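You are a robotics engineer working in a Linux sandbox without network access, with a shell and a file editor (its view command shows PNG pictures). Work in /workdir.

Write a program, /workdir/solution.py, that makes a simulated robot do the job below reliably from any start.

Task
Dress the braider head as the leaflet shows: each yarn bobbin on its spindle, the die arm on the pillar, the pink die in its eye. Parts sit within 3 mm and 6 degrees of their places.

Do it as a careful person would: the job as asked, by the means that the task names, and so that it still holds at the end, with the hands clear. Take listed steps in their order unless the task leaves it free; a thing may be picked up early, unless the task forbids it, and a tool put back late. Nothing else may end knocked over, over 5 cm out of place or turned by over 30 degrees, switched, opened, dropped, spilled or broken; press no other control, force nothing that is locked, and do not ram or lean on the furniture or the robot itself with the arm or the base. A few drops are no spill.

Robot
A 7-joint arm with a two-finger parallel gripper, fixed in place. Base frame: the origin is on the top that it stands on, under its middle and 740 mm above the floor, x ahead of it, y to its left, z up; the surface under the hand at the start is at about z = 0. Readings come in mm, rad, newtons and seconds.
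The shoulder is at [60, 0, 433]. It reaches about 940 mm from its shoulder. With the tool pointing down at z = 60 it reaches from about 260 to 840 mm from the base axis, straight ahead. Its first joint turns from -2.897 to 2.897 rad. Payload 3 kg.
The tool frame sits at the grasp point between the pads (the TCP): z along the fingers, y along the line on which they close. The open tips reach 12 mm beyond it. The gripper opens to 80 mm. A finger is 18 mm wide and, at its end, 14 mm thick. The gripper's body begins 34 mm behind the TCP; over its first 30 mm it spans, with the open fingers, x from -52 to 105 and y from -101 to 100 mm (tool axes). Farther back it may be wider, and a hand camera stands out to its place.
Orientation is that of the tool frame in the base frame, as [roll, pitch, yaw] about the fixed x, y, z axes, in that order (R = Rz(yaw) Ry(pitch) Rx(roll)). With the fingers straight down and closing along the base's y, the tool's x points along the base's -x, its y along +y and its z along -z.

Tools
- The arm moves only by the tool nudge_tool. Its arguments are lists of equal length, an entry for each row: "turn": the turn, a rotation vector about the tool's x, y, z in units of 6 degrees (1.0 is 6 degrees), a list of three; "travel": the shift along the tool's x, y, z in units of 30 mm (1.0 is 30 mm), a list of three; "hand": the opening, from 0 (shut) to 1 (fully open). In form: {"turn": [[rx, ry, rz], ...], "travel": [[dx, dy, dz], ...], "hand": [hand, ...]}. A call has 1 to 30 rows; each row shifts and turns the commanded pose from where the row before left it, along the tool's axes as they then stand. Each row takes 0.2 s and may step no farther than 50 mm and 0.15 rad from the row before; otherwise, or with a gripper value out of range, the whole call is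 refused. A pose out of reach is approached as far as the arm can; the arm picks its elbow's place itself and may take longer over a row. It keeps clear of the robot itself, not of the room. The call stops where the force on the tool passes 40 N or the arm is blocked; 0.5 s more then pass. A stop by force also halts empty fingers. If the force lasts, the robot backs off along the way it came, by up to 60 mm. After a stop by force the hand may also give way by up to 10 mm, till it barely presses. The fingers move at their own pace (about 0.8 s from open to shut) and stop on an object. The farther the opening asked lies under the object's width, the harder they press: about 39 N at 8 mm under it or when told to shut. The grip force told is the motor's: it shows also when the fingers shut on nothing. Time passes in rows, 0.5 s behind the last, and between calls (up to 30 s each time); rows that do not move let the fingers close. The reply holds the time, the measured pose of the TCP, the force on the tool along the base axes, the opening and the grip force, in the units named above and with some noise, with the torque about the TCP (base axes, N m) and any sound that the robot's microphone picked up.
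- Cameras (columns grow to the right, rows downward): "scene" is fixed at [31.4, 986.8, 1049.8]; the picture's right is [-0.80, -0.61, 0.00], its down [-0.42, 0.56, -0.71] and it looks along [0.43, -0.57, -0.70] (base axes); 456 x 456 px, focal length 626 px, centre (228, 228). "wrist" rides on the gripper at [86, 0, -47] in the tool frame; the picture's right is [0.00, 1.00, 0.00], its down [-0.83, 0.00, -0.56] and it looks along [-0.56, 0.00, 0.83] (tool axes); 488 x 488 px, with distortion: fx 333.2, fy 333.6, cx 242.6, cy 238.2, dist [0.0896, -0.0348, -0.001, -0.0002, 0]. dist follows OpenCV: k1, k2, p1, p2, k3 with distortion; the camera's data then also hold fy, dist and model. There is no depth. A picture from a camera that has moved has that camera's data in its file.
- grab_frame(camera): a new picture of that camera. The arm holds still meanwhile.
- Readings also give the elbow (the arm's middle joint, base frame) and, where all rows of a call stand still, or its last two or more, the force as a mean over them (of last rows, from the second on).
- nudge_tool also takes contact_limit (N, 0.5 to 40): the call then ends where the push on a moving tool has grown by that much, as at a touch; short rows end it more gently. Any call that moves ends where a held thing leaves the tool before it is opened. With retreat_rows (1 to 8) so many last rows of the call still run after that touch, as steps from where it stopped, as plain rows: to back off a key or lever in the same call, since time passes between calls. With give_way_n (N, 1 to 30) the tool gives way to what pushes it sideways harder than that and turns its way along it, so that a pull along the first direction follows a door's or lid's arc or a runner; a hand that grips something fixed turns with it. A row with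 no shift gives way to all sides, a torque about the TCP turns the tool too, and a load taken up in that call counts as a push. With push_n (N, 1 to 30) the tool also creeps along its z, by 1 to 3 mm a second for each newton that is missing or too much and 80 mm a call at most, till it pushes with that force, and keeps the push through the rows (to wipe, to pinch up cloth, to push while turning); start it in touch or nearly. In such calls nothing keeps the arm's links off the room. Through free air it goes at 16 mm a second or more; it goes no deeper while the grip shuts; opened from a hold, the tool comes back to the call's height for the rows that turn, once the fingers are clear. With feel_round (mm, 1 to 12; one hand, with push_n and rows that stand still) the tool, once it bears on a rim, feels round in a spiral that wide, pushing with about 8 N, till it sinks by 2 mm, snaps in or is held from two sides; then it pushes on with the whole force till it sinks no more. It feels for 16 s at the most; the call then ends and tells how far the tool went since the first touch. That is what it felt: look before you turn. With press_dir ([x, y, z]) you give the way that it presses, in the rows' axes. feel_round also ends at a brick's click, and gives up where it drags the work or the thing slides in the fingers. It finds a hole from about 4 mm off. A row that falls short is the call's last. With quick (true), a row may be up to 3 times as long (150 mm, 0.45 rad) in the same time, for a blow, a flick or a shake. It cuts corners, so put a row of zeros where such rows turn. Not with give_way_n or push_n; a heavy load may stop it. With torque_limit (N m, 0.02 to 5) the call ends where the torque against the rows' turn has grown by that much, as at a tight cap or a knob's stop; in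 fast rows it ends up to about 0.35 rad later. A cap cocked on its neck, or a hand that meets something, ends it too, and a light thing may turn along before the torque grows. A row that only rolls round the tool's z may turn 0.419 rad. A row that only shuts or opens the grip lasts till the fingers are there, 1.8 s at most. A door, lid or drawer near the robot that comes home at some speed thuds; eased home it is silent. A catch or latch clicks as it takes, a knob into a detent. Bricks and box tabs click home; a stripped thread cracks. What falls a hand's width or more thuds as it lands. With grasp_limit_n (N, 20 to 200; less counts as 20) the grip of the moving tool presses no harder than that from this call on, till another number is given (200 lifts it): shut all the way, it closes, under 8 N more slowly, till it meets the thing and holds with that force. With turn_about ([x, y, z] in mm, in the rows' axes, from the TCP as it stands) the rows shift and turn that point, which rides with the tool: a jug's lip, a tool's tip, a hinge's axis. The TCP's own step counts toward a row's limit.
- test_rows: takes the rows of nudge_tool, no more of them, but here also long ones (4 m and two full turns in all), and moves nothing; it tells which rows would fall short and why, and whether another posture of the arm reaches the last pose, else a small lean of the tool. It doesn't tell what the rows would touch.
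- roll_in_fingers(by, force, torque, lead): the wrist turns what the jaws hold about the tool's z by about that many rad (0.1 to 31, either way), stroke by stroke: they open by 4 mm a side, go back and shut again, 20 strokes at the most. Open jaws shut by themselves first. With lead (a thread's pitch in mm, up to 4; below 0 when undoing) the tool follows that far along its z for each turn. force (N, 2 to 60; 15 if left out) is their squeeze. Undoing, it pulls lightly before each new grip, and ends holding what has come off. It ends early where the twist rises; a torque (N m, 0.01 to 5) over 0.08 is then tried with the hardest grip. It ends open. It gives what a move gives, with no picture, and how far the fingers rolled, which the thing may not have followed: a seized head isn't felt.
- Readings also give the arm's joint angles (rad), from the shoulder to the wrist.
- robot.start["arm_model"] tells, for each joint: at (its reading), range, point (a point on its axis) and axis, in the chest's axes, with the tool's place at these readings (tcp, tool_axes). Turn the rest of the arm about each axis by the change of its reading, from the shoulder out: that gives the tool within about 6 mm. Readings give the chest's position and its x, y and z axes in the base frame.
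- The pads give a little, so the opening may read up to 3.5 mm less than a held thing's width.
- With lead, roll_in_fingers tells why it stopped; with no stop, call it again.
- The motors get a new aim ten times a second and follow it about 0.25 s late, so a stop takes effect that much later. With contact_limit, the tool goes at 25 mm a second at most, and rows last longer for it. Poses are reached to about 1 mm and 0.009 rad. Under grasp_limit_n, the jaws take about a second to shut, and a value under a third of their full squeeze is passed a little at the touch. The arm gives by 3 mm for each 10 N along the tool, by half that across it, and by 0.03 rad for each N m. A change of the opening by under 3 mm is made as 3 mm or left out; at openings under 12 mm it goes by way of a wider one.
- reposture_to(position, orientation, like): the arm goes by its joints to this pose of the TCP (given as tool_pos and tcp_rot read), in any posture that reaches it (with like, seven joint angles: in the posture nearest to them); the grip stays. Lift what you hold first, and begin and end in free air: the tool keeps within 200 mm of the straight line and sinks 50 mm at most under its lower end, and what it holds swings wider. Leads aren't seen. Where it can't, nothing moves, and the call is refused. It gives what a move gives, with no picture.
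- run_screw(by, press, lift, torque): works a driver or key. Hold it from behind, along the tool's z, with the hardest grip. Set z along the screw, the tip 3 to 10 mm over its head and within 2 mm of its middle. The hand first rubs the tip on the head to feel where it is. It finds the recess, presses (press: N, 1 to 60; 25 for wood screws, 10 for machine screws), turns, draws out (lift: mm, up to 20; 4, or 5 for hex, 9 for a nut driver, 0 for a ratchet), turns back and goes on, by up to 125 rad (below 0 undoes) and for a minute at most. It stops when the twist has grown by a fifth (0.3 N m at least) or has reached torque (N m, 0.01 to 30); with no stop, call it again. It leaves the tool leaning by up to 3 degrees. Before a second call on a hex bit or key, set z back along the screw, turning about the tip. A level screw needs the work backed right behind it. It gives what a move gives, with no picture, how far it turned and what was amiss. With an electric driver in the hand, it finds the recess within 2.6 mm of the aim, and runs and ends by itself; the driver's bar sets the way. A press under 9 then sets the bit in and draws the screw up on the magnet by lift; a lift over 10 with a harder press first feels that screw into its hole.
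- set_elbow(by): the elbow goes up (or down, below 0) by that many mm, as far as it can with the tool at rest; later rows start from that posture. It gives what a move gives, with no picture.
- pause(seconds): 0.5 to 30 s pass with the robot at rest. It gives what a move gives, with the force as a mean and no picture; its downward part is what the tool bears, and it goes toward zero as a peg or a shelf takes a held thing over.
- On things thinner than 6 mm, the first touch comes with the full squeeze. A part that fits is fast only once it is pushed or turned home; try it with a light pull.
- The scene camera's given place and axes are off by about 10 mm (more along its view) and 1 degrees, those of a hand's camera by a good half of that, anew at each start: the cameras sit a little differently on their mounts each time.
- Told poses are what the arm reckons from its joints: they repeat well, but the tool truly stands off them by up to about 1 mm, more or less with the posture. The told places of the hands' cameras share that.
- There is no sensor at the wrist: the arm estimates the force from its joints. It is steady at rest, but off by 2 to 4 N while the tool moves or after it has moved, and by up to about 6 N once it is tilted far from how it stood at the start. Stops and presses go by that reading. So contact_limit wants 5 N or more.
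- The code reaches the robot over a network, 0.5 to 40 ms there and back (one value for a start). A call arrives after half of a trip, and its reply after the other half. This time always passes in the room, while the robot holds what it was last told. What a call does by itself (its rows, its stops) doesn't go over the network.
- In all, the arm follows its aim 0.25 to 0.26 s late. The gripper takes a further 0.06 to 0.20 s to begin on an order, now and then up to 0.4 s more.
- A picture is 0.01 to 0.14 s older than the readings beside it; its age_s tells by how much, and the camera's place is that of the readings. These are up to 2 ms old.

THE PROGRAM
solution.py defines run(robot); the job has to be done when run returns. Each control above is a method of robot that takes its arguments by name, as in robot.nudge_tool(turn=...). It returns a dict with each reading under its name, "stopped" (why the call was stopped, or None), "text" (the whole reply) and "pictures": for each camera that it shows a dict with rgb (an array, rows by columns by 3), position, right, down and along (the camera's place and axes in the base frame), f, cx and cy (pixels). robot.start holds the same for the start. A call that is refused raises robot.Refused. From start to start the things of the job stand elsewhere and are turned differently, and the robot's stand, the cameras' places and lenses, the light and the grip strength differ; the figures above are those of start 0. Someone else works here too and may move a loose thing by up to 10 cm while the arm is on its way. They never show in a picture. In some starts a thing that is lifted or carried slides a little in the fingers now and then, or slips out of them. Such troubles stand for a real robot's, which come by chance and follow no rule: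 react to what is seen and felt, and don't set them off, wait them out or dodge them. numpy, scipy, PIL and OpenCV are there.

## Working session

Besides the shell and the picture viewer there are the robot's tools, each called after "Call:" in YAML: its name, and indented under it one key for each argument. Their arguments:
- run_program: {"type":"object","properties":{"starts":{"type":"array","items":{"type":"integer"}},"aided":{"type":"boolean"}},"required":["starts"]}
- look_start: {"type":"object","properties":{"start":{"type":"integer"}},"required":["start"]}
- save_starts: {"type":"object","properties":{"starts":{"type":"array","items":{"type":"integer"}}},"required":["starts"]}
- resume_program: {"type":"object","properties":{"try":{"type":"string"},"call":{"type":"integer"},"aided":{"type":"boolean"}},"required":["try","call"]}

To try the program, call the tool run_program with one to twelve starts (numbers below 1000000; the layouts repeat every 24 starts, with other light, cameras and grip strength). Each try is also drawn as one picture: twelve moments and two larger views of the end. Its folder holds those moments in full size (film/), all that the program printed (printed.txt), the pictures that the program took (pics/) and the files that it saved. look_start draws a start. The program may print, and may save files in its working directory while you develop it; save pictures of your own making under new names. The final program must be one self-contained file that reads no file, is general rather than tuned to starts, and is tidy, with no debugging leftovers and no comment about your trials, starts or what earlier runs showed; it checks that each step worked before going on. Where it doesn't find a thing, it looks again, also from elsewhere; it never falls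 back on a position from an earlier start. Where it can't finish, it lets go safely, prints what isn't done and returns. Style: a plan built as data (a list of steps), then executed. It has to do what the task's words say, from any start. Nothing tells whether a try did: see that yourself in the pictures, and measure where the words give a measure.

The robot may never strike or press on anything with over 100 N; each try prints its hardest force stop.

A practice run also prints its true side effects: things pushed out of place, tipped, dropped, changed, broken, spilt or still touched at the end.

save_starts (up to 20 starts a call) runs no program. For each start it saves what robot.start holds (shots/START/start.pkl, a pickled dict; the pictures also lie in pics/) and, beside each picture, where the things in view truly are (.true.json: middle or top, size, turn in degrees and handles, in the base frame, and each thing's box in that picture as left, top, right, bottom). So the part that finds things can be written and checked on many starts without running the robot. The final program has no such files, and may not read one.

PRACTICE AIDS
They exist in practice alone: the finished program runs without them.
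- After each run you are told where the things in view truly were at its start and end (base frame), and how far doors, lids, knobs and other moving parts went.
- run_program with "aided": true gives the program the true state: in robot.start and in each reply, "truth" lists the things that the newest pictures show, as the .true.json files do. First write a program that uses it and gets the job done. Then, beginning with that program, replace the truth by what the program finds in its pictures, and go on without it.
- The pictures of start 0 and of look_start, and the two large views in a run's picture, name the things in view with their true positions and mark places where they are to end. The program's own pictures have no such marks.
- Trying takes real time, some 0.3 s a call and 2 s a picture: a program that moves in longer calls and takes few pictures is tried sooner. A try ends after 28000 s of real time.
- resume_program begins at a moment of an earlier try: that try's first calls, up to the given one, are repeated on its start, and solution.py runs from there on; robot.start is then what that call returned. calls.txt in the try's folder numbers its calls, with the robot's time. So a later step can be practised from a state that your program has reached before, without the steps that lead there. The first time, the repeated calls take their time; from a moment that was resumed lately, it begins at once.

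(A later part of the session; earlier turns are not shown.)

```bash
cd /workdir; cat src/60_job.py
```

```text
# ---------------------------------------------------------------- the job

ROUNDS, TRIES = 3, 10  # through the plan, and at each step in a round
CRUISE = 335.0  # the TCP's height for swinging over everything on the bench
STANDOFF = 60.0  # from the last look at a part down to its grasp

# Looks at the head for calibration: yaw from the head's azimuth, tilt (degrees), sideways aim and height.
HIGH_LOOKS = [(0, -25, 130, CRUISE), (0, -25, -130, CRUISE), (-100, 0, 0, CRUISE), (100, -30, 0, CRUISE),
              (170, 0, 110, CRUISE), (170, -30, -110, CRUISE)]
LOW_LOOKS = [(170, 0, 0, 200), (80, 0, 0, 200), (0, 0, 0, 200), (-90, 0, 0, 200)]
# Looks for parts: the spot of the bench, in the head's frame, and the height.
SEARCH = [(along, across, CRUISE) for along, across in
          ((-100, -300), (150, -230), (-90, 330), (-150, 0), (100, -430), (150, 230), (0, 480), (-150, -470))]
CLOSE_SEARCH = [(along, across, 230) for across in range(-450, 451, 150) for along in (-150, 20, 190)]

# What the hand holds: the part's pose in the tool frame now and as it was taken, and a view from then.
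Held = namedtuple("Held", "part grip pose taken view")


def sure(kind, quality):
    """Whether a fit is good enough to believe; white yarn hardly stands out from the bench."""
    return quality > (0.42 if kind.name == "white bobbin" else 0.6)


def hover_height(depth):
    """How high over its goal a part is brought; a spot on the bench may be less free than it seemed."""
    return depth + 14 if depth else 75


class Job:
    """What the robot knows of the bench, and the things that it can do there."""

    def __init__(self, robot):
        self.robot, self.arm, self.kinematics = robot, Arm(robot), Kinematics(robot.start)
        self.mount = inv(self.arm.pose) @ camera_pose(robot.start["pictures"]["wrist"])
        self.grey = (128, 128, 128)
        self.head = self.leaflet = self.held = None
        self.parts, self.failed_grasps, self.ready = [], [], False

    def solids(self, without=None):
        found = STAND + [solid for part in self.parts if part is not without for solid in part.solids]
        if self.head is not None:
            found += moved(HEAD, self.head)
        if self.leaflet is not None:
            found += moved(LEAFLET, self.leaflet) + moved(WALL, self.head)
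        return found

    def planner(self, without=None):
        return Planner(self.kinematics, self.solids(without), self.head)

    def loose(self, name):
        return [part for part in self.parts if part.kind.name == name and not part.place]

    # ---- looking

    def picture(self):
        picture = self.robot.grab_frame(camera="wrist")["pictures"]["wrist"]
        return View(picture, self.arm.pose @ self.mount, self.arm.pose, self.arm.opening, self.grey)

    def passable(self, planner, path):
        """Whether the arm can follow the path from here, with its links clear of things."""
        return planner.limbs_clear(self.arm.reading["joint angles"], [self.arm.aim] + path) and self.arm.reaches(path)

    def ways_up(self, planner):
        """Routes to cruising height, toward the middle of the arm's reach; the plainest come first."""
        start = self.arm.aim
        foot, azimuth = self.kinematics.points[0] * [1, 1, 0], self.kinematics.azimuth(start)
        for lift, least, lean in product((90, 0), (380, 480), (0, -0.3, -0.6, 0.3)):
            point = foot + np.clip(norm((start[:3, 3] - foot)[:2]), least, 680) * radial(azimuth) + CRUISE * UP
            end = frame(point, lean * radial(azimuth + np.pi / 2)) @ frame(turn=turn_of(start))
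            low = shifted(start, min(lift, CRUISE - start[2, 3]) * UP)
            yield planner.route(low, end, hand_skin(self.arm.opening), 70)

    def rise(self):
        if self.arm.aim[2, 3] < CRUISE - 5:
            planner = self.planner()
            plainest = next(self.ways_up(planner))
            self.arm.follow(next((way for way in self.ways_up(planner) if self.passable(planner, way)), plainest))
        if self.arm.aim[2, 3] < CRUISE - 25:
            raise Setback("the hand could not be raised")

    def look_at(self, target, yaw=None, tilt=np.radians(-25), height=CRUISE):
        """A wrist picture of the target, from as near to that yaw, tilt and height as the arm can get."""
        self.rise()
        if self.arm.jaws < 1:
            self.arm.set_jaws(80)
        yaw = self.kinematics.azimuth(frame(target)) if yaw is None else yaw
        turns = np.array(list(product(wrapped(YAWS), np.radians([-34, -25, -12, 0, 12]))))
        poses = []
        for turn, lean in turns:
            camera = hand_pose(height * UP, yaw + turn, lean) @ self.mount
            ray = camera[:3, :3] @ [0, -0.12, 1]
            hit = camera[:3, 3] + ray * (target[2] - camera[2, 3]) / ray[2]
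            poses.append(hand_pose((*(target - hit)[:2], height), yaw + turn, lean))
        above = [shifted(pose, (CRUISE - height) * UP) for pose in poses]
        angles, strain = self.kinematics.solve(above)
        costs = self.planner().costs(poses, hand_skin(80)) + strain + abs(turns[:, 0]) + 3 * abs(turns[:, 1] - tilt)
        for i in np.argsort(costs)[:8]:
            if np.isfinite(costs[i]) and self.arm.swing(above[i], angles[i]):
                if height < CRUISE:
                    self.arm.go([poses[i]])
                return self.picture()
        raise Setback("the camera could not be brought to look at a spot")

    def renewed(self, view):
        """The view with the latest calibration."""
        view.camera, view.rgb = view.tool @ self.mount, view.raw / np.float32(self.grey)
        return view

    def find_head(self):
        """A first wrist view of the head; the scene camera tells where to begin."""
        scene = self.robot.start["pictures"]["scene"]
        guess, _ = spot_head(View(scene, camera_pose(scene)), (350, 0), 750)
        for target in [guess[:3, 3], *(470 * radial(np.radians([0, 35, -35, 70, -70])))]:
            view = self.look_at(target + PLATE_TOP * UP)
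            head, score = spot_head(view, target, 260)
            if score > 5.5:
                self.head = head
                return view
        raise Setback("the braider head was not found")

    def find_leaflet(self):
        """The pose of the leaflet, which stands in the hand's way beside the pillar."""
        for along, side in product((200, 100), (1, -1)):
            with suppress(Setback):
                views = [self.look_at(mapped(self.head, (along, side * aside, 110)), bearing(self.head[:3, 0]), 0.0)
                         for aside in (170, 300)]
                leaflet, score = spot_leaflet(views, self.head, side)
                if score > 1.6:
                    return leaflet
        raise Setback("the leaflet was not found")

    def head_views(self, looks):
        azimuth, views = self.kinematics.azimuth(self.head), []
        for yaw, tilt, aside, height in looks:
            yaw = azimuth + np.radians(yaw)
            target = self.head[:3, 3] + aside * radial(yaw + np.pi / 2) + PLATE_TOP * UP
            views.append(self.look_at(target, yaw, np.radians(tilt), height))
        return views

    def calibrate(self, views, reaches):
        self.grey = plate_colour(views, self.head)
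        views = [self.renewed(view) for view in views]
        level = shifted(self.head, -self.head[2, 3] * UP)
        head, mount, quality = fit_head(views, level, self.mount, reaches)
        if quality < 0.5:
            raise Setback("the head's pictures do not agree with each other")
        self.head, self.mount = head, mount

    def take_stock(self):
        """Find the head, calibrate the wrist camera on it, and find the leaflet and the parts."""
        self.head = self.leaflet = None
        views = [self.find_head()] + self.head_views(HIGH_LOOKS)
        self.calibrate(views, (14, 10, 6, 4, 3, 2))
        self.head, lead = face_pillar(views, self.head)
        if lead < 0.04:
            raise Setback("the pillar was not found")
        self.leaflet = self.find_leaflet()
        views += self.head_views(LOW_LOOKS)
        self.calibrate(views, (5, 3, 2, 2))
        for view in views[:3]:
            self.notice(self.renewed(view))
        self.search([step.part for step in PLAN], SEARCH)
        self.ready = True

    def notice(self, view):
        """Bring the list of loose parts up to date with a view."""
        for part in [part for part in self.parts if not part.place]:
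            others = self.solids(part)
            outline = np.vstack([solid.rims(12)[0] for solid in part.solids])
            if view.shows(outline, others).mean() > 0.8 and unit(view.eye - part.middle)[2] > 0.65:
                part.pose, quality = fit_part(part.kind, part.pose, [view], others, ON_BENCH)
                if not sure(part.kind, quality + 0.08):
                    self.parts.remove(part)
        ahead = view.camera[:3, 2]
        for kind, poses in spot_parts(view, view.eye - ahead * view.eye[2] / ahead[2]):
            self.consider(kind, poses, view)

    def consider(self, kind, poses, view):
        """Note a new part at one of the poses if the view bears it out; it must do so well unless one is missing."""
        others, middle = self.solids(), Part(kind, poses[0]).middle
        along, across, _ = mapped(inv(self.head), middle)
        top = middle + (35 * UP if kind.name in BOBBIN_TINTS and poses[0][2, 2] > 0.9 else 0)
        on_bench = -270 < along < 400 and abs(across) < 600 and np.hypot(along, across) > 122
        if on_bench and view.shows(top[None], others, 12)[0]:
            pose, quality = best_fit(kind, poses, view, others)
            found = Part(kind, pose)
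            new = all(norm(found.middle - part.middle) > 22 for part in self.parts)
            missing = sum(part.kind is kind for part in self.parts) < sum(step.part == kind.name for step in PLAN)
            if new and (quality > 0.75 or (missing and sure(kind, quality))):
                self.parts.append(found)

    def search(self, names, looks):
        """Look over the bench till loose parts of all these names are known; true if they are."""
        def complete():
            return all(len(self.loose(name)) >= names.count(name) for name in names)

        for along, across, height in looks:
            if complete():
                break
            self.rise()
            with suppress(Setback):
                self.notice(self.look_at(mapped(self.head, (along, across, 20)), height=height))
        return complete()

    # ---- places

    def seat_of(self, place):
        """The pose of a part that sits at a place, and how deep it goes on there."""
        if place == "pillar":
            return self.head @ frame((PILLAR, 0, COLLAR_TOP), np.pi * UP), PEG_TOP - COLLAR_TOP
        if place == "eye":
            return self.occupant("pillar").pose @ frame((PILLAR, 0, -2)), 14.0
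        return self.head @ frame(SPINDLES[int(place[-1]) - 1] + CARRIER_TOP * UP), SPINDLE_TOP - CARRIER_TOP

    def occupant(self, place):
        return next((part for part in self.parts if part.place == place), None)

    def choose(self, step):
        """The loose part that goes to the step's place if all of its kind take the shortest ways."""
        parts = self.loose(step.part)
        places = [step.place] + [other.place for other in PLAN if other.part == step.part
                                 and other != step and not self.occupant(other.place)]
        count = min(len(parts), len(places))
        seats = [self.seat_of(place)[0][:3, 3] for place in places[:count]]
        return min(permutations(parts, count),
                   key=lambda order: sum(norm(part.middle - seat) for part, seat in zip(order, seats)))[0]

    # ---- handling

    def floor(self, part):
        """How high to stay over the bench: someone may have moved a bobbin into the way."""
        standing = any(other.kind.name in BOBBIN_TINTS and not other.place for other in self.parts if other is not part)
        return 70.0 if standing else 0.0

    def carrying_route(self, planner, part, grip, start, hold, goal, depth):
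        """Tool poses that bring the part, held thus, from the start to hover over the goal."""
        end = shifted(goal @ inv(hold), hover_height(depth) * UP)
        skin = np.vstack([hand_skin(grip.width)] + [solid.skin(6) for solid in moved(part.kind.solids, hold)])
        return planner.route(start, end, skin, self.floor(part), planner.way_round(start[:3, 3], end[:3, 3]))

    def rehearse(self, part, moves, depth):
        """The first of the moves that the arm can go through with from here, and the ways to and from its grasp."""
        crowded, cleared = self.planner(), self.planner(part)
        for move in moves[:16]:
            stance, tool, grip = move.grasp
            hold = inv(tool) @ stance
            approach = crowded.route(self.arm.aim, shifted(tool, STANDOFF * UP), hand_skin(open_width(grip)), 70)
            carry = self.carrying_route(cleared, part, grip, tool, hold, move.goal, depth)
            onward = [*carry[::3], carry[-1], move.goal @ inv(hold)]
            low_enough = all(pose[2, 3] < CRUISE + 10 for pose in approach + carry)
            if low_enough and self.passable(cleared, [*approach[::3], tool, *onward]):
                return move, approach, onward
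        return None, None, None

    def pick(self, part, grasp, approach, onward):
        """Look at the part from close by, take it, and note how it sits in the hand."""
        name, hold = part.kind.name, inv(grasp.tool) @ grasp.stance
        self.arm.jaws = open_width(grasp.grip) / 80
        self.arm.go(approach)
        rivals = die_stances(part.middle) if name == "die" else []
        poses = [grasp.stance] + [pose for pose in rivals if not same_stance(pose, grasp.stance)]
        part.pose, quality = best_fit(part.kind, poses, self.picture(), self.solids(part), (16, 8, 4, 3))
        if not sure(part.kind, quality):
            self.parts.remove(part)
            raise Setback(f"the {name} is no longer where it was")
        tool = part.pose @ inv(hold)
        if norm((tool - grasp.tool)[:3, 3]) > 8 or not same_stance(part.pose, grasp.stance):
            raise Setback(f"the {name} does not lie as it seemed to")
        tool = hand_pose(tool[:3, 3], yaw_of(tool), tilt_of(grasp.tool))
        self.arm.go([shifted(tool, (STANDOFF - 8) * UP)], 40)
        if not self.arm.follow([tool], 25, contact_limit=10):
            if self.arm.pose[2, 3] > tool[2, 3] + 3:
                raise Setback(f"the hand met something on its way down to the {name}")
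            self.arm.go([shifted(self.arm.aim, 1.5 * UP)], 20)
        if not self.arm.reaches(onward):
            raise Setback(f"the arm could not carry the {name} on from this posture")
        seen = inv(self.arm.pose) @ part.pose
        hold = shifted(hold, (seen - hold)[:3, 3] * [1, 0, 1])
        self.arm.set_jaws(0)
        if not self.grips(grasp.grip):
            self.arm.set_jaws(open_width(grasp.grip))
            self.parts.remove(part)
            raise Setback(f"the fingers missed the {name}")
        self.held = Held(part, grasp.grip, hold, hold, self.picture())

    def grips(self, grip):
        return -4.5 < self.arm.opening - grip.width < 3 if grip.seats else self.arm.opening > 8

    def check_hold(self):
        if not self.grips(self.held.grip):
            raise Setback(f"the {self.held.part.kind.name} slipped from the fingers")

    def measure_hold(self, view):
        """Note how far the held part has slid in the fingers."""
        self.check_hold()
        part, _, _, taken, first = self.held
        slide, quality = slide_between(part.kind, taken, first, view)
        if sure(part.kind, quality):
            slid = norm((slide @ taken - taken)[:3, 3]) > 2 or norm(turn_of(slide)) > 0.035
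            self.held = self.held._replace(pose=slide @ taken if slid else taken)

    def lower(self, release, legs, force=8):
        """Go straight down to a touch, by legs of (height over release, speed); gives the height that is left."""
        for height, speed in legs:
            if not self.arm.follow([shifted(release, height * UP)], speed, contact_limit=force):
                break
        self.check_hold()
        return self.arm.pose[2, 3] - release[2, 3]

    def line_up(self, goal, height):
        """Hold the part that high over the goal, as it now sits in the fingers; gives the pose for letting go."""
        self.measure_hold(self.picture())
        release = goal @ inv(self.held.pose)
        self.arm.go([shifted(release, height * UP)], 40)
        return release

    def slide_on(self, goal, depth):
        """Lower the held part by depth onto its seat: slowly where it enters and where it lands."""
        legs = [(depth - 8, 10), (5, 25), (-3, 6)] if depth > 20 else [(4, 10), (-3, 6)]
        for attempt in range(3):
            release = self.line_up(goal, depth + 8)
            left = self.lower(release, legs)
            if attempt and left > depth - 7:
                self.arm.feel_in(5, 8)
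                release = shifted(release, (self.arm.aim - release)[:3, 3] * [1, 1, 0])
                left = self.arm.pose[2, 3] - release[2, 3]
            if 2 < left < depth - 7:
                left = self.lower(release, [(-3, 15)], 18)
            if left < depth / 3:
                return
            self.arm.go([shifted(self.arm.aim, (hover_height(depth) - left) * UP)], 40)
        raise Setback(f"the {self.held.part.kind.name} does not go on")

    def put(self, goal, depth):
        """Carry the held part over the goal, lower it onto its seat (or, with no depth, the bench) and let go."""
        part, grip, hold = self.held[:3]
        self.arm.go(self.carrying_route(self.planner(part), part, grip, self.arm.aim, hold, goal, depth), 90)
        if depth:
            self.slide_on(goal, depth)
        elif self.lower(self.line_up(goal, hover_height(0)), [(8, 25), (0, 10)]) > 15:
            raise Setback(f"something lies where the {part.kind.name} was to be set down")
        self.arm.set_jaws(open_width(grip))
        self.held = None
        self.parts.remove(part)
        self.arm.go([shifted(self.arm.aim, STANDOFF * UP)], 80)

    def transfer(self, part, goals, depth=0):
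        """Take the part to one of the goals, shunning grasps like those that failed; false if there is no way to."""
        def cost(move):
            return move.cost + sum(milestones([tool, move.grasp.tool])[-1] < 100 for tool in self.failed_grasps)

        moves = sorted(self.planner(part).moves(part, goals, depth > 0), key=cost)
        move, approach, onward = self.rehearse(part, moves, depth)
        if move:
            self.failed_grasps.append(move.grasp.tool)
            self.pick(part, move.grasp, approach, onward)
            self.put(move.goal, depth)
            self.failed_grasps.pop()
        return move is not None

    def drag(self, part):
        """Press the shut fingertips on a part and draw it out of a tight spot; false if there is no way to."""
        crowded = self.planner()
        tools, way = self.planner(part).drags(part)
        for tool in tools[:12]:
            approach = crowded.route(self.arm.aim, shifted(tool, 15 * UP), hand_skin(0), 70)
            if self.passable(crowded, [*approach[::3], tool, shifted(tool, way)]):
                self.arm.set_jaws(0)
                self.arm.go(approach)
                self.arm.follow([shifted(tool, -6 * UP)], 10, contact_limit=6)
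                pressed = shifted(self.arm.aim, -2.5 * UP)
                self.arm.follow([pressed, shifted(pressed, way)], 25, contact_limit=25)
                self.arm.go([shifted(self.arm.aim, STANDOFF * UP)], 40)
                self.parts.remove(part)
                return True
        return False

    def make_handier(self, part, seats):
        """Move a part to where it can be taken for seating, or at least into the open, or clear round it."""
        planner = self.planner(part)
        for turn in part.kind.rests[:3]:
            goals = planner.parking(part, turn)
            if planner.moves(part, goals, False) and self.transfer(
                    part, [goal for goal in goals if planner.moves(Part(part.kind, goal), seats, True)]):
                return True
        if part.kind.name == "die" and part.pose[2, 2] < -0.9:
            if self.transfer(part, [shifted(goal, 10 * UP) for goal in planner.parking(part, TIPPED)]):
                return True
        if self.transfer(part, planner.parking(part, turn_of(part.pose), part.middle)) or self.drag(part):
            return True
        near = [other for other in self.parts if not other.place and 0 < norm(other.middle - part.middle) < 150]
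        return any(self.transfer(other, self.planner(other).parking(other, turn_of(other.pose), part.middle))
                   for other in sorted(near, key=lambda other: norm(other.middle - part.middle)))

    def set_down(self):
        """Put what the hand still holds on a free spot of the bench, or back where it was taken."""
        part, grip, hold = self.held[:3]
        planner = self.planner(part)
        self.arm.follow([shifted(self.arm.aim, 20 * UP)], 40)
        spots = [planner.parking(part, turn) for turn in part.kind.rests]
        for goals in filter(None, [spots[0], [part.pose], *spots[1:]]):
            releases = np.array(goals) @ inv(hold)
            costs = planner.costs(releases, hand_skin(grip.width, open_width(grip))) + slant_costs(releases)
            for i in np.argsort(costs)[:min(12, np.isfinite(costs).sum())]:
                carry = self.carrying_route(planner, part, grip, self.arm.aim, hold, goals[i], 0)
                if self.passable(planner, [*carry, releases[i]]):
                    return self.put(goals[i], 0)
        raise Setback("no free spot on the bench can be reached")

    def let_go(self):
        """Empty the hand without dropping anything; what it held has to be found anew."""
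        part = self.held.part
        if self.arm.opening > 5:
            try:
                self.set_down()
            except Setback:
                if self.arm.opening > 5:
                    self.arm.follow([shifted(self.arm.aim, (15 - self.arm.aim[2, 3]) * UP)], 25, contact_limit=8)
        if self.held:
            self.arm.set_jaws(self.arm.opening + 2 * PLAY)
            self.parts.remove(part)
            self.held = None

    # ---- the steps

    def inspect(self, step, view):
        """The step's part as the view shows it at its place or, still loose, perched over it; else None."""
        kind, (seat, depth) = KINDS[step.part], self.seat_of(step.place)
        for lift in np.arange(0, depth + 1, 7):
            pose, quality = fit_part(kind, shifted(seat, lift * UP), [view], self.solids(),
                                     PERCHED if lift else ON_SEAT)
            if sure(kind, quality):
                part = Part(kind, pose)
                off = part.middle - Part(kind, seat).middle
                if norm(off[:2]) < 3 and abs(off[2]) < 4.5 and norm(turn_of(inv(seat) @ pose)) < 0.1:
                    part.pose, part.place = shifted(pose, -off[2] * UP), step.place
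                return part
        return None

    def confirm(self, step, view=None):
        """Whether the step's part sits at its place, looking again from two sides if the view leaves doubt."""
        expected, found = Part(KINDS[step.part], self.seat_of(step.place)[0]), None
        for aside in (None, -0.8, 0.8)[view is None:]:
            if aside:
                view = self.look_at(expected.middle, self.kinematics.azimuth(self.head) + aside, 0.0, 280)
            self.parts = [part for part in self.parts
                          if part.kind is not expected.kind or norm((part.pose - expected.pose)[:2, 3]) > 12]
            found = self.inspect(step, view) or found
            if found:
                self.parts.append(found)
                if found.place:
                    return True
        return False

    def attempt(self, step):
        """One go at a step: the part ends at its place or, if no grasp allows that, somewhere handier."""
        if not self.search([step.part], SEARCH + CLOSE_SEARCH):
            raise OutOfReach(f"no {step.part} was found")
        self.notice(self.look_at(self.choose(step).middle))
        if not self.loose(step.part):
            raise Setback(f"the {step.part} is no longer where it was")
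        part = self.choose(step)
        seat, depth = self.seat_of(step.place)
        goals = [seat] if step.place == "pillar" else [seat @ frame(turn=yaw * UP) for yaw in YAWS]
        if self.transfer(part, goals, depth):
            if not self.confirm(step, self.picture()):
                raise Setback(f"the {step.part} does not sit at its place")
        elif self.make_handier(part, goals):
            self.recover()
        else:
            raise OutOfReach(f"the {step.part} cannot be reached")

    def recover(self):
        """After a setback, get the hand empty and free, and see what has become of things."""
        spots = [self.arm.pose[:3, 3]]
        if self.held:
            self.let_go()
            if norm(self.arm.pose[:3, 3] - spots[0]) > 50:
                spots.insert(0, self.arm.pose[:3, 3])
        for spot in spots:
            self.notice(self.look_at(spot * [1, 1, 0]))

    def due(self, step):
        return not self.occupant(step.place) and all(map(self.occupant, step.needs))

    def do(self, step):
        """Work at a step till its part sits at its place, or the tries are used up."""
        if step.needs and self.due(step):
            self.review()
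        for _ in range(TRIES):
            if not self.due(step):
                return
            try:
                self.attempt(step)
            except OutOfReach as setback:
                print(f"Putting off the {step.place}: {setback}")
                return
            except Setback as setback:
                print(f"Setback at the {step.place}: {setback}")
                with suppress(Setback):
                    self.recover()
                    self.confirm(step)

    def review(self):
        """Look the head over; a part that no longer sits at its place counts as not done."""
        view = self.look_at(self.head[:3, 3] + SPINDLE_TOP * UP, height=300)
        for step in PLAN:
            if self.occupant(step.place) and all(map(self.occupant, step.needs)):
                self.confirm(step, view)

    def undone(self):
        return [step for step in PLAN if not self.occupant(step.place)]

    def withdraw(self):
        """End with the hand empty and clear of everything."""
        with suppress(Setback, self.robot.Refused):
            if self.held:
                self.let_go()
        with suppress(Setback, self.robot.Refused):
            self.rise()


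def run(robot):
    job = Job(robot)
    for _ in range(ROUNDS):
        try:
            if not job.ready:
                job.take_stock()
            for step in PLAN:
                job.do(step)
            job.review()
        except (Setback, robot.Refused, ValueError) as setback:
            print(f"Setback: {setback}")
        job.withdraw()
        if not job.undone():
            return
    for step in job.undone():
        print(f"Not done: {step.part} at the {step.place}")
```

```bash
cd /workdir; cat src/40_robot.py src/50_planning.py
```

```text
# ---------------------------------------------------------------- the robot

LIMB_SKIN = unit(np.array(list(product((-1, 0, 1), (-1, 0, 1), (-1, 0))))) * (45, 45, 62)


class Kinematics:
    """The arm's joints, for choosing poses and postures that it can take."""

    def __init__(self, start):
        model = start["arm_model"]
        chest = frame(start["chest position"], Rotation.from_matrix(np.transpose(start["chest axes"])).as_rotvec())
        self.at, self.limits = np.array(model["at"]), np.array(model["range"]).T
        self.points = mapped(chest, model["point"])
        self.axes = unit(np.array(model["axis"]) @ chest[:3, :3].T)
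        self.tool = chest @ frame(model["tcp"], Rotation.from_matrix(np.transpose(model["tool_axes"])).as_rotvec())

    def azimuth(self, poses):
        return bearing(poses[..., :3, 3] - self.points[0])

    def twist(self, poses):
        """Roughly the last joint's angle at these poses."""
        return wrapped(self.azimuth(poses) - bearing(poses[..., :3, 1]) + np.pi / 2, self.limits[:, 6].mean())

    def forward(self, angles):
        """Tool poses, and a point and the axis of each joint, for rows of joint angles."""
        chain = np.tile(np.eye(4), (len(angles), 1, 1))
        points, axes = [], []
        for point, axis, change in zip(self.points, self.axes, (angles - self.at).T):
            points.append(chain[:, :3, :3] @ point + chain[:, :3, 3])
            axes.append(chain[:, :3, :3] @ axis)
            link = np.tile(np.eye(4), (len(angles), 1, 1))
            link[:, :3, :3] = Rotation.from_rotvec(change[:, None] * axis).as_matrix()
            link[:, :3, 3] = point - link[:, :3, :3] @ point
            chain = chain @ link
        return chain @ self.tool, np.stack(points, 1), np.stack(axes, 1)

    def misses(self, angles, poses):
        """How far the tool is from the poses, and how each joint would move it."""
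        tools, points, axes = self.forward(angles)
        turn = Rotation.from_matrix(poses[:, :3, :3] @ tools[:, :3, :3].transpose(0, 2, 1)).as_rotvec()
        return (np.hstack([(poses - tools)[:, :3, 3] / 300, turn]),
                np.concatenate([np.cross(axes, tools[:, None, :3, 3] - points) / 300, axes], 2))

    def limb_skin(self, angles):
        """Points under the elbow, the forearm (which bulges along the sixth axis) and the wrist."""
        _, points, axes = self.forward(angles)
        elbow, forearm, wrist, flange = np.moveaxis(points[:, (2, 3, 5, 6)], 1, 0)
        spine = np.hstack([elbow[:, None], np.linspace(forearm, wrist, 8, axis=1),
                           np.linspace((forearm + wrist) / 2, wrist + 75 * axes[:, 5], 5, axis=1),
                           np.linspace(wrist, flange, 3, axis=1)])
        return (spine[:, :, None] + LIMB_SKIN).reshape(len(angles), -1, 3)

    def track(self, angles, path):
        """The joint angles along a path, which the robot follows from these angles with the least motion."""
        rows = [np.array(angles)]
        for pose in resampled(path, spaced(0, milestones(path)[-1], 25)[1:]) + [path[-1]]:
            (miss,), (slopes,) = self.misses(rows[-1][None], pose[None])
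            step = slopes @ np.linalg.solve(slopes.T @ slopes + 1e-3 * np.eye(6), miss)
            rows.append(np.clip(rows[-1] + step, *self.limits))
        return np.array(rows[1:])

    def solve(self, poses):
        """Joint angles for the poses with the elbow straight up, and their strain (infinite out of reach)."""
        poses = np.array(poses)
        angles = np.tile([0, 0.4, 0, 1.8, 0, 1.0, 0], (len(poses), 1))
        angles[:, 0], angles[:, 6] = self.azimuth(poses), self.twist(poses)
        free = [0, 1, 3, 4, 5, 6]
        for _ in range(30):
            miss, slopes = self.misses(angles, poses)
            slopes = slopes[:, free]
            step = np.linalg.solve(slopes @ slopes.transpose(0, 2, 1) + 2e-3 * np.eye(6), slopes @ miss[..., None])
            angles[:, free] += step[..., 0] / np.maximum(1, abs(step).max(1) / 0.4)
            angles = np.clip(angles, self.limits[0] + 0.06, self.limits[1] - 0.06)
        to_limit = np.minimum(angles - self.limits[0], self.limits[1] - angles)
        excess = np.column_stack([0.45 - to_limit, abs(angles[:, 4]) - 0.6, abs(angles[:, 4]) - 1.3,
                                  0.7 - angles[:, 3], -0.6 - angles[:, 1], 0.25 - angles[:, 5]])
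        strain = np.maximum(excess, 0) @ ([4] * 7 + [1, 4, 3, 3, 3])
        return angles, np.where(norm(miss, axis=1) < 3e-3, strain, np.inf)


class Arm:
    """Moves the tool through poses in the base frame, and keeps track of what it was told."""

    def __init__(self, robot):
        self.robot, self.reading = robot, robot.start
        self.aim, self.readings_since_reset = self.pose, 1
        self.jaws = 1.0

    @property
    def pose(self):
        return frame(self.reading["tool_pos"], Rotation.from_euler("xyz", self.reading["tcp_rot"]).as_rotvec())

    @property
    def opening(self):
        return self.reading["opening"]

    def take(self, reading, aim):
        """Note a move's reply; true unless the move was stopped or fell short."""
        start, self.reading, self.aim = self.aim, reading, aim
        if "row's line" in (reading["stopped"] or ""):
            way = (aim - start)[:3, 3]
            self.aim = between(start, aim, (self.pose - start)[:3, 3] @ way / max(way @ way, 1e-6))
            if norm((self.pose - self.aim)[:3, 3]) > 2.5:  # the hand gave way to the side
                self.reset()
        elif reading["stopped"] or "out of reach" in reading["text"]:
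            self.reset()
        else:
            return True
        return False

    def reset(self):
        self.aim, self.readings_since_reset = self.pose, 1

    def settle(self):
        """Let the tool come to its aim; true if it does. The aim is averaged toward the poses that are read."""
        for _ in range(3):
            miss = inv(self.aim) @ self.pose
            if norm(miss[:3, 3]) < 2.5 and norm(turn_of(miss)) < 0.025:
                self.readings_since_reset = min(self.readings_since_reset + 1, 5)
                self.aim = between(self.aim, self.pose, 1 / self.readings_since_reset)
                return True
            self.reading = self.robot.nudge_tool(**self.rows([self.aim] * 4))
        self.reset()
        return norm(miss[:3, 3]) < 6 and norm(turn_of(miss)) < 0.05

    def rows(self, poses):
        steps = [inv(before) @ after for before, after in zip([self.aim] + poses, poses)]
        return {"turn": [(turn_of(step) / np.radians(6)).tolist() for step in steps],
                "travel": [(step[:3, 3] / 30).tolist() for step in steps],
                "hand": [self.jaws] * len(steps)}

    def reaches(self, path):
        """Whether the arm can follow the path from its present posture."""
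        picked = [path[i] for i in np.unique(np.linspace(0, len(path) - 1, 30).round().astype(int))]
        try:
            return "would fall short" not in self.robot.test_rows(**self.rows(picked))["text"]
        except self.robot.Refused:
            return False

    def follow(self, path, speed=200, **options):
        """Go through the poses, easing in and out, at up to speed mm/s; false if stopped or short."""
        path = [self.aim] + list(path)
        length = milestones(path)[-1]
        pace = np.r_[np.minimum(np.arange(1, 2 + length / (0.2 * speed)) / 2, 1), 0.5]
        poses = resampled(path, np.cumsum(pace) / pace.sum() * length) + [path[-1]]
        for batch in np.array_split(np.arange(len(poses)), -(-len(poses) // 30)):
            batch = [poses[i] for i in batch]
            if not self.take(self.robot.nudge_tool(**self.rows(batch), **options), batch[-1]):
                return False
        return "contact_limit" in options or self.settle()

    def go(self, path, speed=200, **options):
        if not self.follow(path, speed, **options):
            raise Setback(self.reading["stopped"] or "the arm fell short of its aim")

    def swing(self, pose, angles):
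        """Go by the joints to a pose in free air, in the posture nearest to the angles."""
        try:
            reading = self.robot.reposture_to(
                position=pose[:3, 3].tolist(), like=angles.tolist(),
                orientation=Rotation.from_matrix(pose[:3, :3]).as_euler("xyz").tolist())
        except self.robot.Refused:
            return False
        self.readings_since_reset = 1
        return self.take(reading, pose) and self.follow([pose])

    def set_jaws(self, opening):
        self.jaws = float(np.clip(opening / 80, 0, 1))
        self.reading = self.robot.nudge_tool(**self.rows([self.aim]))
        self.reading = self.robot.nudge_tool(**self.rows([self.aim] * 2))

    def feel_in(self, radius, force):
        """Press straight down and feel round for the hole."""
        self.reading = self.robot.nudge_tool(**self.rows([self.aim] * 3), push_n=force, feel_round=radius,
                                             press_dir=(-UP @ self.aim[:3, :3]).tolist())
        self.reset()


# ---------------------------------------------------------------- planning

HAND_SKIN = np.vstack([solid.skin(7) for solid in HAND])
YAWS = np.arange(24) * np.pi / 12
TILTS = np.radians(np.arange(-48, 49, 8))
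PLAY = 11.0  # between each open finger and the part
BENCH_FRONT = 200.0  # how far from the head's middle, away from the pillar, a part may be set down

# A grasp: the part's pose (a bobbin may be taken by either end), the tool's pose and the grip.
Grasp = namedtuple("Grasp", "stance tool grip")
Move = namedtuple("Move", "cost grasp goal")


def hand_skin(*openings):
    return np.vstack([HAND_SKIN] + [finger.skin(5) for opening in openings for finger in fingers(opening)])


def spread_over(poses, points):
    poses = np.array(poses)
    return points @ poses[:, :3, :3].transpose(0, 2, 1) + poses[:, None, :3, 3]


class Relief:
    """How high things stand over each spot of the bench, widened by several margins."""

    CELL, CORNER, SHAPE, MARGINS = 2.0, np.array([-450.0, -1100.0]), (820, 1100), (4, 8, 12, 20)

    def __init__(self, solids):
        heights = np.zeros(self.SHAPE, np.float32)
        for points in sorted((solid.rims(8)[0] for solid in solids), key=lambda points: points[:, 2].max()):
            outline = cv2.convexHull(np.int32(16 * (points[:, 1::-1] - self.CORNER[::-1]) / self.CELL))
            cv2.fillConvexPoly(heights, outline, float(points[:, 2].max()), shift=4)
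        self.levels = [cv2.dilate(heights, cv2.getStructuringElement(cv2.MORPH_ELLIPSE, (margin + 1,) * 2))
                       for margin in self.MARGINS]
        self.gaps = self.CELL * cv2.distanceTransform(np.uint8(heights == 0), cv2.DIST_L2, 5)

    def cells(self, points):
        cells = np.rint((points[..., :2] - self.CORNER) / self.CELL).astype(int)
        return tuple(np.clip(cells[..., axis], 0, size - 1) for axis, size in enumerate(self.SHAPE))

    def under(self, points, level=-1):
        return self.levels[level][self.cells(points)]

    def room(self, points):
        """How far the bare bench reaches round each point."""
        return self.gaps[self.cells(points)]

    def clears(self, points, level=-1):
        """For each set of points, whether all of them lie over things."""
        return (points[..., 2] > self.under(points, level) + 1).all(-1)

    def crowding(self, points):
        """A cost of how near the points come to things; infinite if too near."""
        cleared = sum(self.clears(points, level) for level in range(len(self.levels)))
        return np.array([np.inf, 2.0, 0.8, 0.3, 0.0])[cleared]


def open_width(grip):
    return min(grip.width + 2 * PLAY, 80)


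def lowest_tcp(tilt):
    """How high the TCP must be over a surface for the fingertips to clear it."""
    return 12 * np.cos(tilt) + 10 * abs(np.sin(tilt)) + 2.2


def grasps(part):
    """All ways to take a part with the jaws closing level."""
    stances, found = [part.pose], []
    if part.kind.name in BOBBIN_TINTS and part.pose[2, 2] < 0.97:
        stances.append(part.pose @ frame(70 * UP, INVERTED))
    for stance, grip in product(stances, part.kind.grips):
        if grip.closing == ANYHOW or (grip.closing == ACROSS and abs(stance[2, 2]) > 0.97):
            yaws = YAWS
        else:
            closing = unit(np.cross(stance[:3, 2], UP)) if grip.closing == ACROSS else stance[:3, :3] @ grip.closing
            yaws = bearing(closing) + np.array([-np.pi, np.pi]) / 2 if abs(closing[2]) < 0.15 else []
        point = mapped(stance, grip.point)
        floor = stance[2, 3] + grip.floor if stance[2, 2] > 0.97 else 0
        found += [Grasp(stance, hand_pose((*point[:2], max(point[2], floor + lowest_tcp(tilt))), yaw, tilt), grip)
                  for yaw, tilt in product(yaws, TILTS)]
    return found


def slant_costs(poses):
    """The cost of fingers that do not point straight down; nearly level, they would bring the wrist too low."""
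    slant = np.arccos(np.clip(-np.array(poses)[..., 2, 2], -1, 1))
    return np.where(slant < 1.2, slant + 1.3 * slant ** 2, np.inf)


class Planner:
    """Chooses grasps and routes that the arm can reach and that keep clear of the solids."""

    def __init__(self, kinematics, solids, head):
        self.kinematics, self.relief, self.head = kinematics, Relief(solids), head

    def costs(self, poses, skin):
        """How awkward each tool pose is; infinite where it can't be taken."""
        poses = np.array(poses)
        angles, costs = self.kinematics.solve(poses)
        costs[~self.relief.clears(self.kinematics.limb_skin(angles))] = np.inf
        for i in np.flatnonzero(np.isfinite(costs)):
            costs[i] += self.relief.crowding(mapped(poses[i], skin))
        return costs

    def limbs_clear(self, angles, path):
        """Whether the arm's links keep off things while it follows the path from these joint angles."""
        return self.relief.clears(self.kinematics.limb_skin(self.kinematics.track(angles, path))).all()

    def moves(self, part, goals, seating):
        """Grasps with which the part can be taken and also set at one of the goals, best first."""
        found = []
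        for grip in part.kind.grips if goals else []:
            options = [grasp for grasp in grasps(part) if grasp.grip is grip]
            if not options or (seating and not grip.seats):
                continue
            skin, tools = hand_skin(grip.width, open_width(grip)), [grasp.tool for grasp in options]
            pick_costs = self.costs(tools, skin) + slant_costs(tools) + grip.floor / 12 + 3 * (not grip.seats)
            known = {}
            for i in np.flatnonzero(np.isfinite(pick_costs)):
                hold = inv(tools[i]) @ options[i].stance
                alike = tuple(np.round(hold[:3, 2 if grip.closing == ACROSS else 0:], 1).ravel() + 0.0)
                if alike not in known:
                    releases = np.array(goals) @ inv(hold)
                    known[alike] = releases, self.costs(releases, skin) + slant_costs(releases)
                releases, place_costs = known[alike]
                twists = self.kinematics.twist(releases) - self.kinematics.twist(tools[i])
                out_of_sight = Part(part.kind, hold).middle[0] < -50
                costs = pick_costs[i] + place_costs + 0.25 * abs(twists) + 0.7 * out_of_sight
                found += [Move(costs[j] + 0.2 * rank, options[i], releases[j] @ hold)
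                          for rank, j in enumerate(np.argsort(costs)[:6]) if np.isfinite(costs[j])]
        return sorted(found, key=lambda move: move.cost)

    def parking(self, part, turn, shun=None):
        """Poses for the part, turned thus from upright, on near, free and handy spots away from shun."""
        spots = mapped(self.head, list(product(range(-120, 181, 30), range(-420, 421, 30), [0]))) * [1, 1, 0]
        poses = [resting(part.kind, turn, (0, 0), yaw) for yaw in YAWS[::2]]
        outlines = spots[:, None, None] + spread_over(poses, np.vstack([s.rims(12)[0] for s in part.kind.solids]))
        to_edge = mapped(inv(self.head), outlines)[..., 0] + BENCH_FRONT
        room = np.minimum(self.relief.room(outlines), to_edge).min(2)
        reach = norm(spots[:, :2] - self.kinematics.points[0, :2], axis=1)
        free = (room.max(1) > 30) & (reach > 300) & (reach < 790)
        if shun is not None:
            free &= norm(spots - shun, axis=1) > 175
        costs = norm(spots - part.middle, axis=1) + abs(reach - 500) + 8 * np.maximum(60 - np.median(room, 1), 0)
        best = [i for i in np.argsort(costs) if free[i]][:25]
        return [shifted(pose, spots[i]) for i in best[::1 + len(best) // 6]
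                for pose, gap in zip(poses, room[i]) if gap > 30]

    def drags(self, part):
        """Tool poses with shut fingertips on a low part, best first, and the shift that draws it into the open."""
        skin = np.vstack([solid.skin(5) for solid in part.solids])
        ways = 70 * radial(YAWS)
        if part.kind.solids[0].round and abs(part.pose[2, 2]) < 0.9:
            ways = 70 * radial(bearing(part.pose[:3, 2]) + np.array([0, np.pi]))
        swept = skin + (ways[:, None] * np.linspace(0.1, 1, 10)[:, None])[:, :, None]
        to_edge = mapped(inv(self.head), swept)[..., 0] + BENCH_FRONT
        way = ways[np.exp(-np.minimum(self.relief.room(swept), to_edge) / 15).mean((1, 2)).argmin()]
        spots = [solid.pose[:2, 3] for solid in part.solids]
        tops = [(*spot, skin[norm(skin[:, :2] - spot, axis=1) < 14, 2].max()) for spot in spots]
        tools = np.array([hand_pose(top, yaw, tilt) @ frame((-10 * np.sign(tilt), 0, -12))
                          for top, yaw, tilt in product(tops, YAWS, TILTS)])
        costs = slant_costs(tools) + norm((tools[:, :3, 3] - part.middle)[:, :2], axis=1) / 50
        costs += sum(self.costs(shifted(tools, share * way), hand_skin(0)) for share in (0, 0.5, 1))
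        return [tools[i] for i in np.argsort(costs) if np.isfinite(costs[i]) and skin[:, 2].max() < 40], way

    def way_round(self, start, end):
        """Corners of a short way that keeps off the robot's foot and off the head, where a fall does most harm."""
        ring = mapped(self.head, 160 * radial(np.radians(np.arange(30, 331, 15))))
        ways = [np.array([start, end])] + [
            np.vstack([start, ring[np.linspace(i, j, abs(j - i) + 1).round().astype(int)], end])
            for i, j in product(range(len(ring)), repeat=2)]

        def cost(way):
            spots = np.linspace(way[:-1], way[1:], 16)
            risk = 1 + 4 * (norm(spots[..., :2] - self.head[:2, 3], axis=-1) < 145)
            risk = risk + 6 * (self.relief.under(spots) > SPINDLE_TOP + 5)
            risk = risk + 0.25 * np.maximum(340 - norm(spots[..., :2] - self.kinematics.points[0, :2], axis=-1), 0)
            return risk.mean(0) @ norm(np.diff(way[:, :2], axis=0), axis=1)

        return min(ways, key=cost)

    def route(self, start, end, skin, floor=0.0, way=None):
        """Tool poses from start to end: up, across no higher than things (and the floor) ask, and down."""
        way = np.array([start[:3, 3], end[:3, 3]]) if way is None else way
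        marks = np.r_[0, np.cumsum(norm(np.diff(way[:, :2], axis=0), axis=1) + 1e-6)]
        twists = self.kinematics.twist(np.array([start, end]))
        shares = np.linspace(0, 1, 4 + int(marks[-1] / 12 + abs(twists[1] - twists[0]) / 0.1))
        spots = np.column_stack([np.interp(shares * marks[-1], marks, way[:, axis]) for axis in (0, 1)])
        yaws = np.unwrap(bearing(spots - self.kinematics.points[0, :2])) - np.interp(shares, (0, 1), twists)
        leans = [frame(turn=-yaw_of(pose) * UP) @ frame(turn=turn_of(pose)) for pose in (start, end)]
        poses = [frame((*spot, 0), yaw * UP) @ between(*leans, share) for spot, yaw, share in zip(spots, yaws, shares)]
        points = spread_over(poses, skin)
        needed = (np.maximum(self.relief.under(points), floor) + 12 - points[..., 2]).max(1)
        needed = ndimage.maximum_filter1d(needed, 3)
        heights = np.minimum(np.maximum.accumulate(needed), np.maximum.accumulate(needed[::-1])[::-1])
        heights = np.maximum(heights, np.linspace(start[2, 3], min(start[2, 3], end[2, 3]), len(poses)))
        return [shifted(pose, height * UP) for pose, height in zip(poses, heights)] + [end]
```

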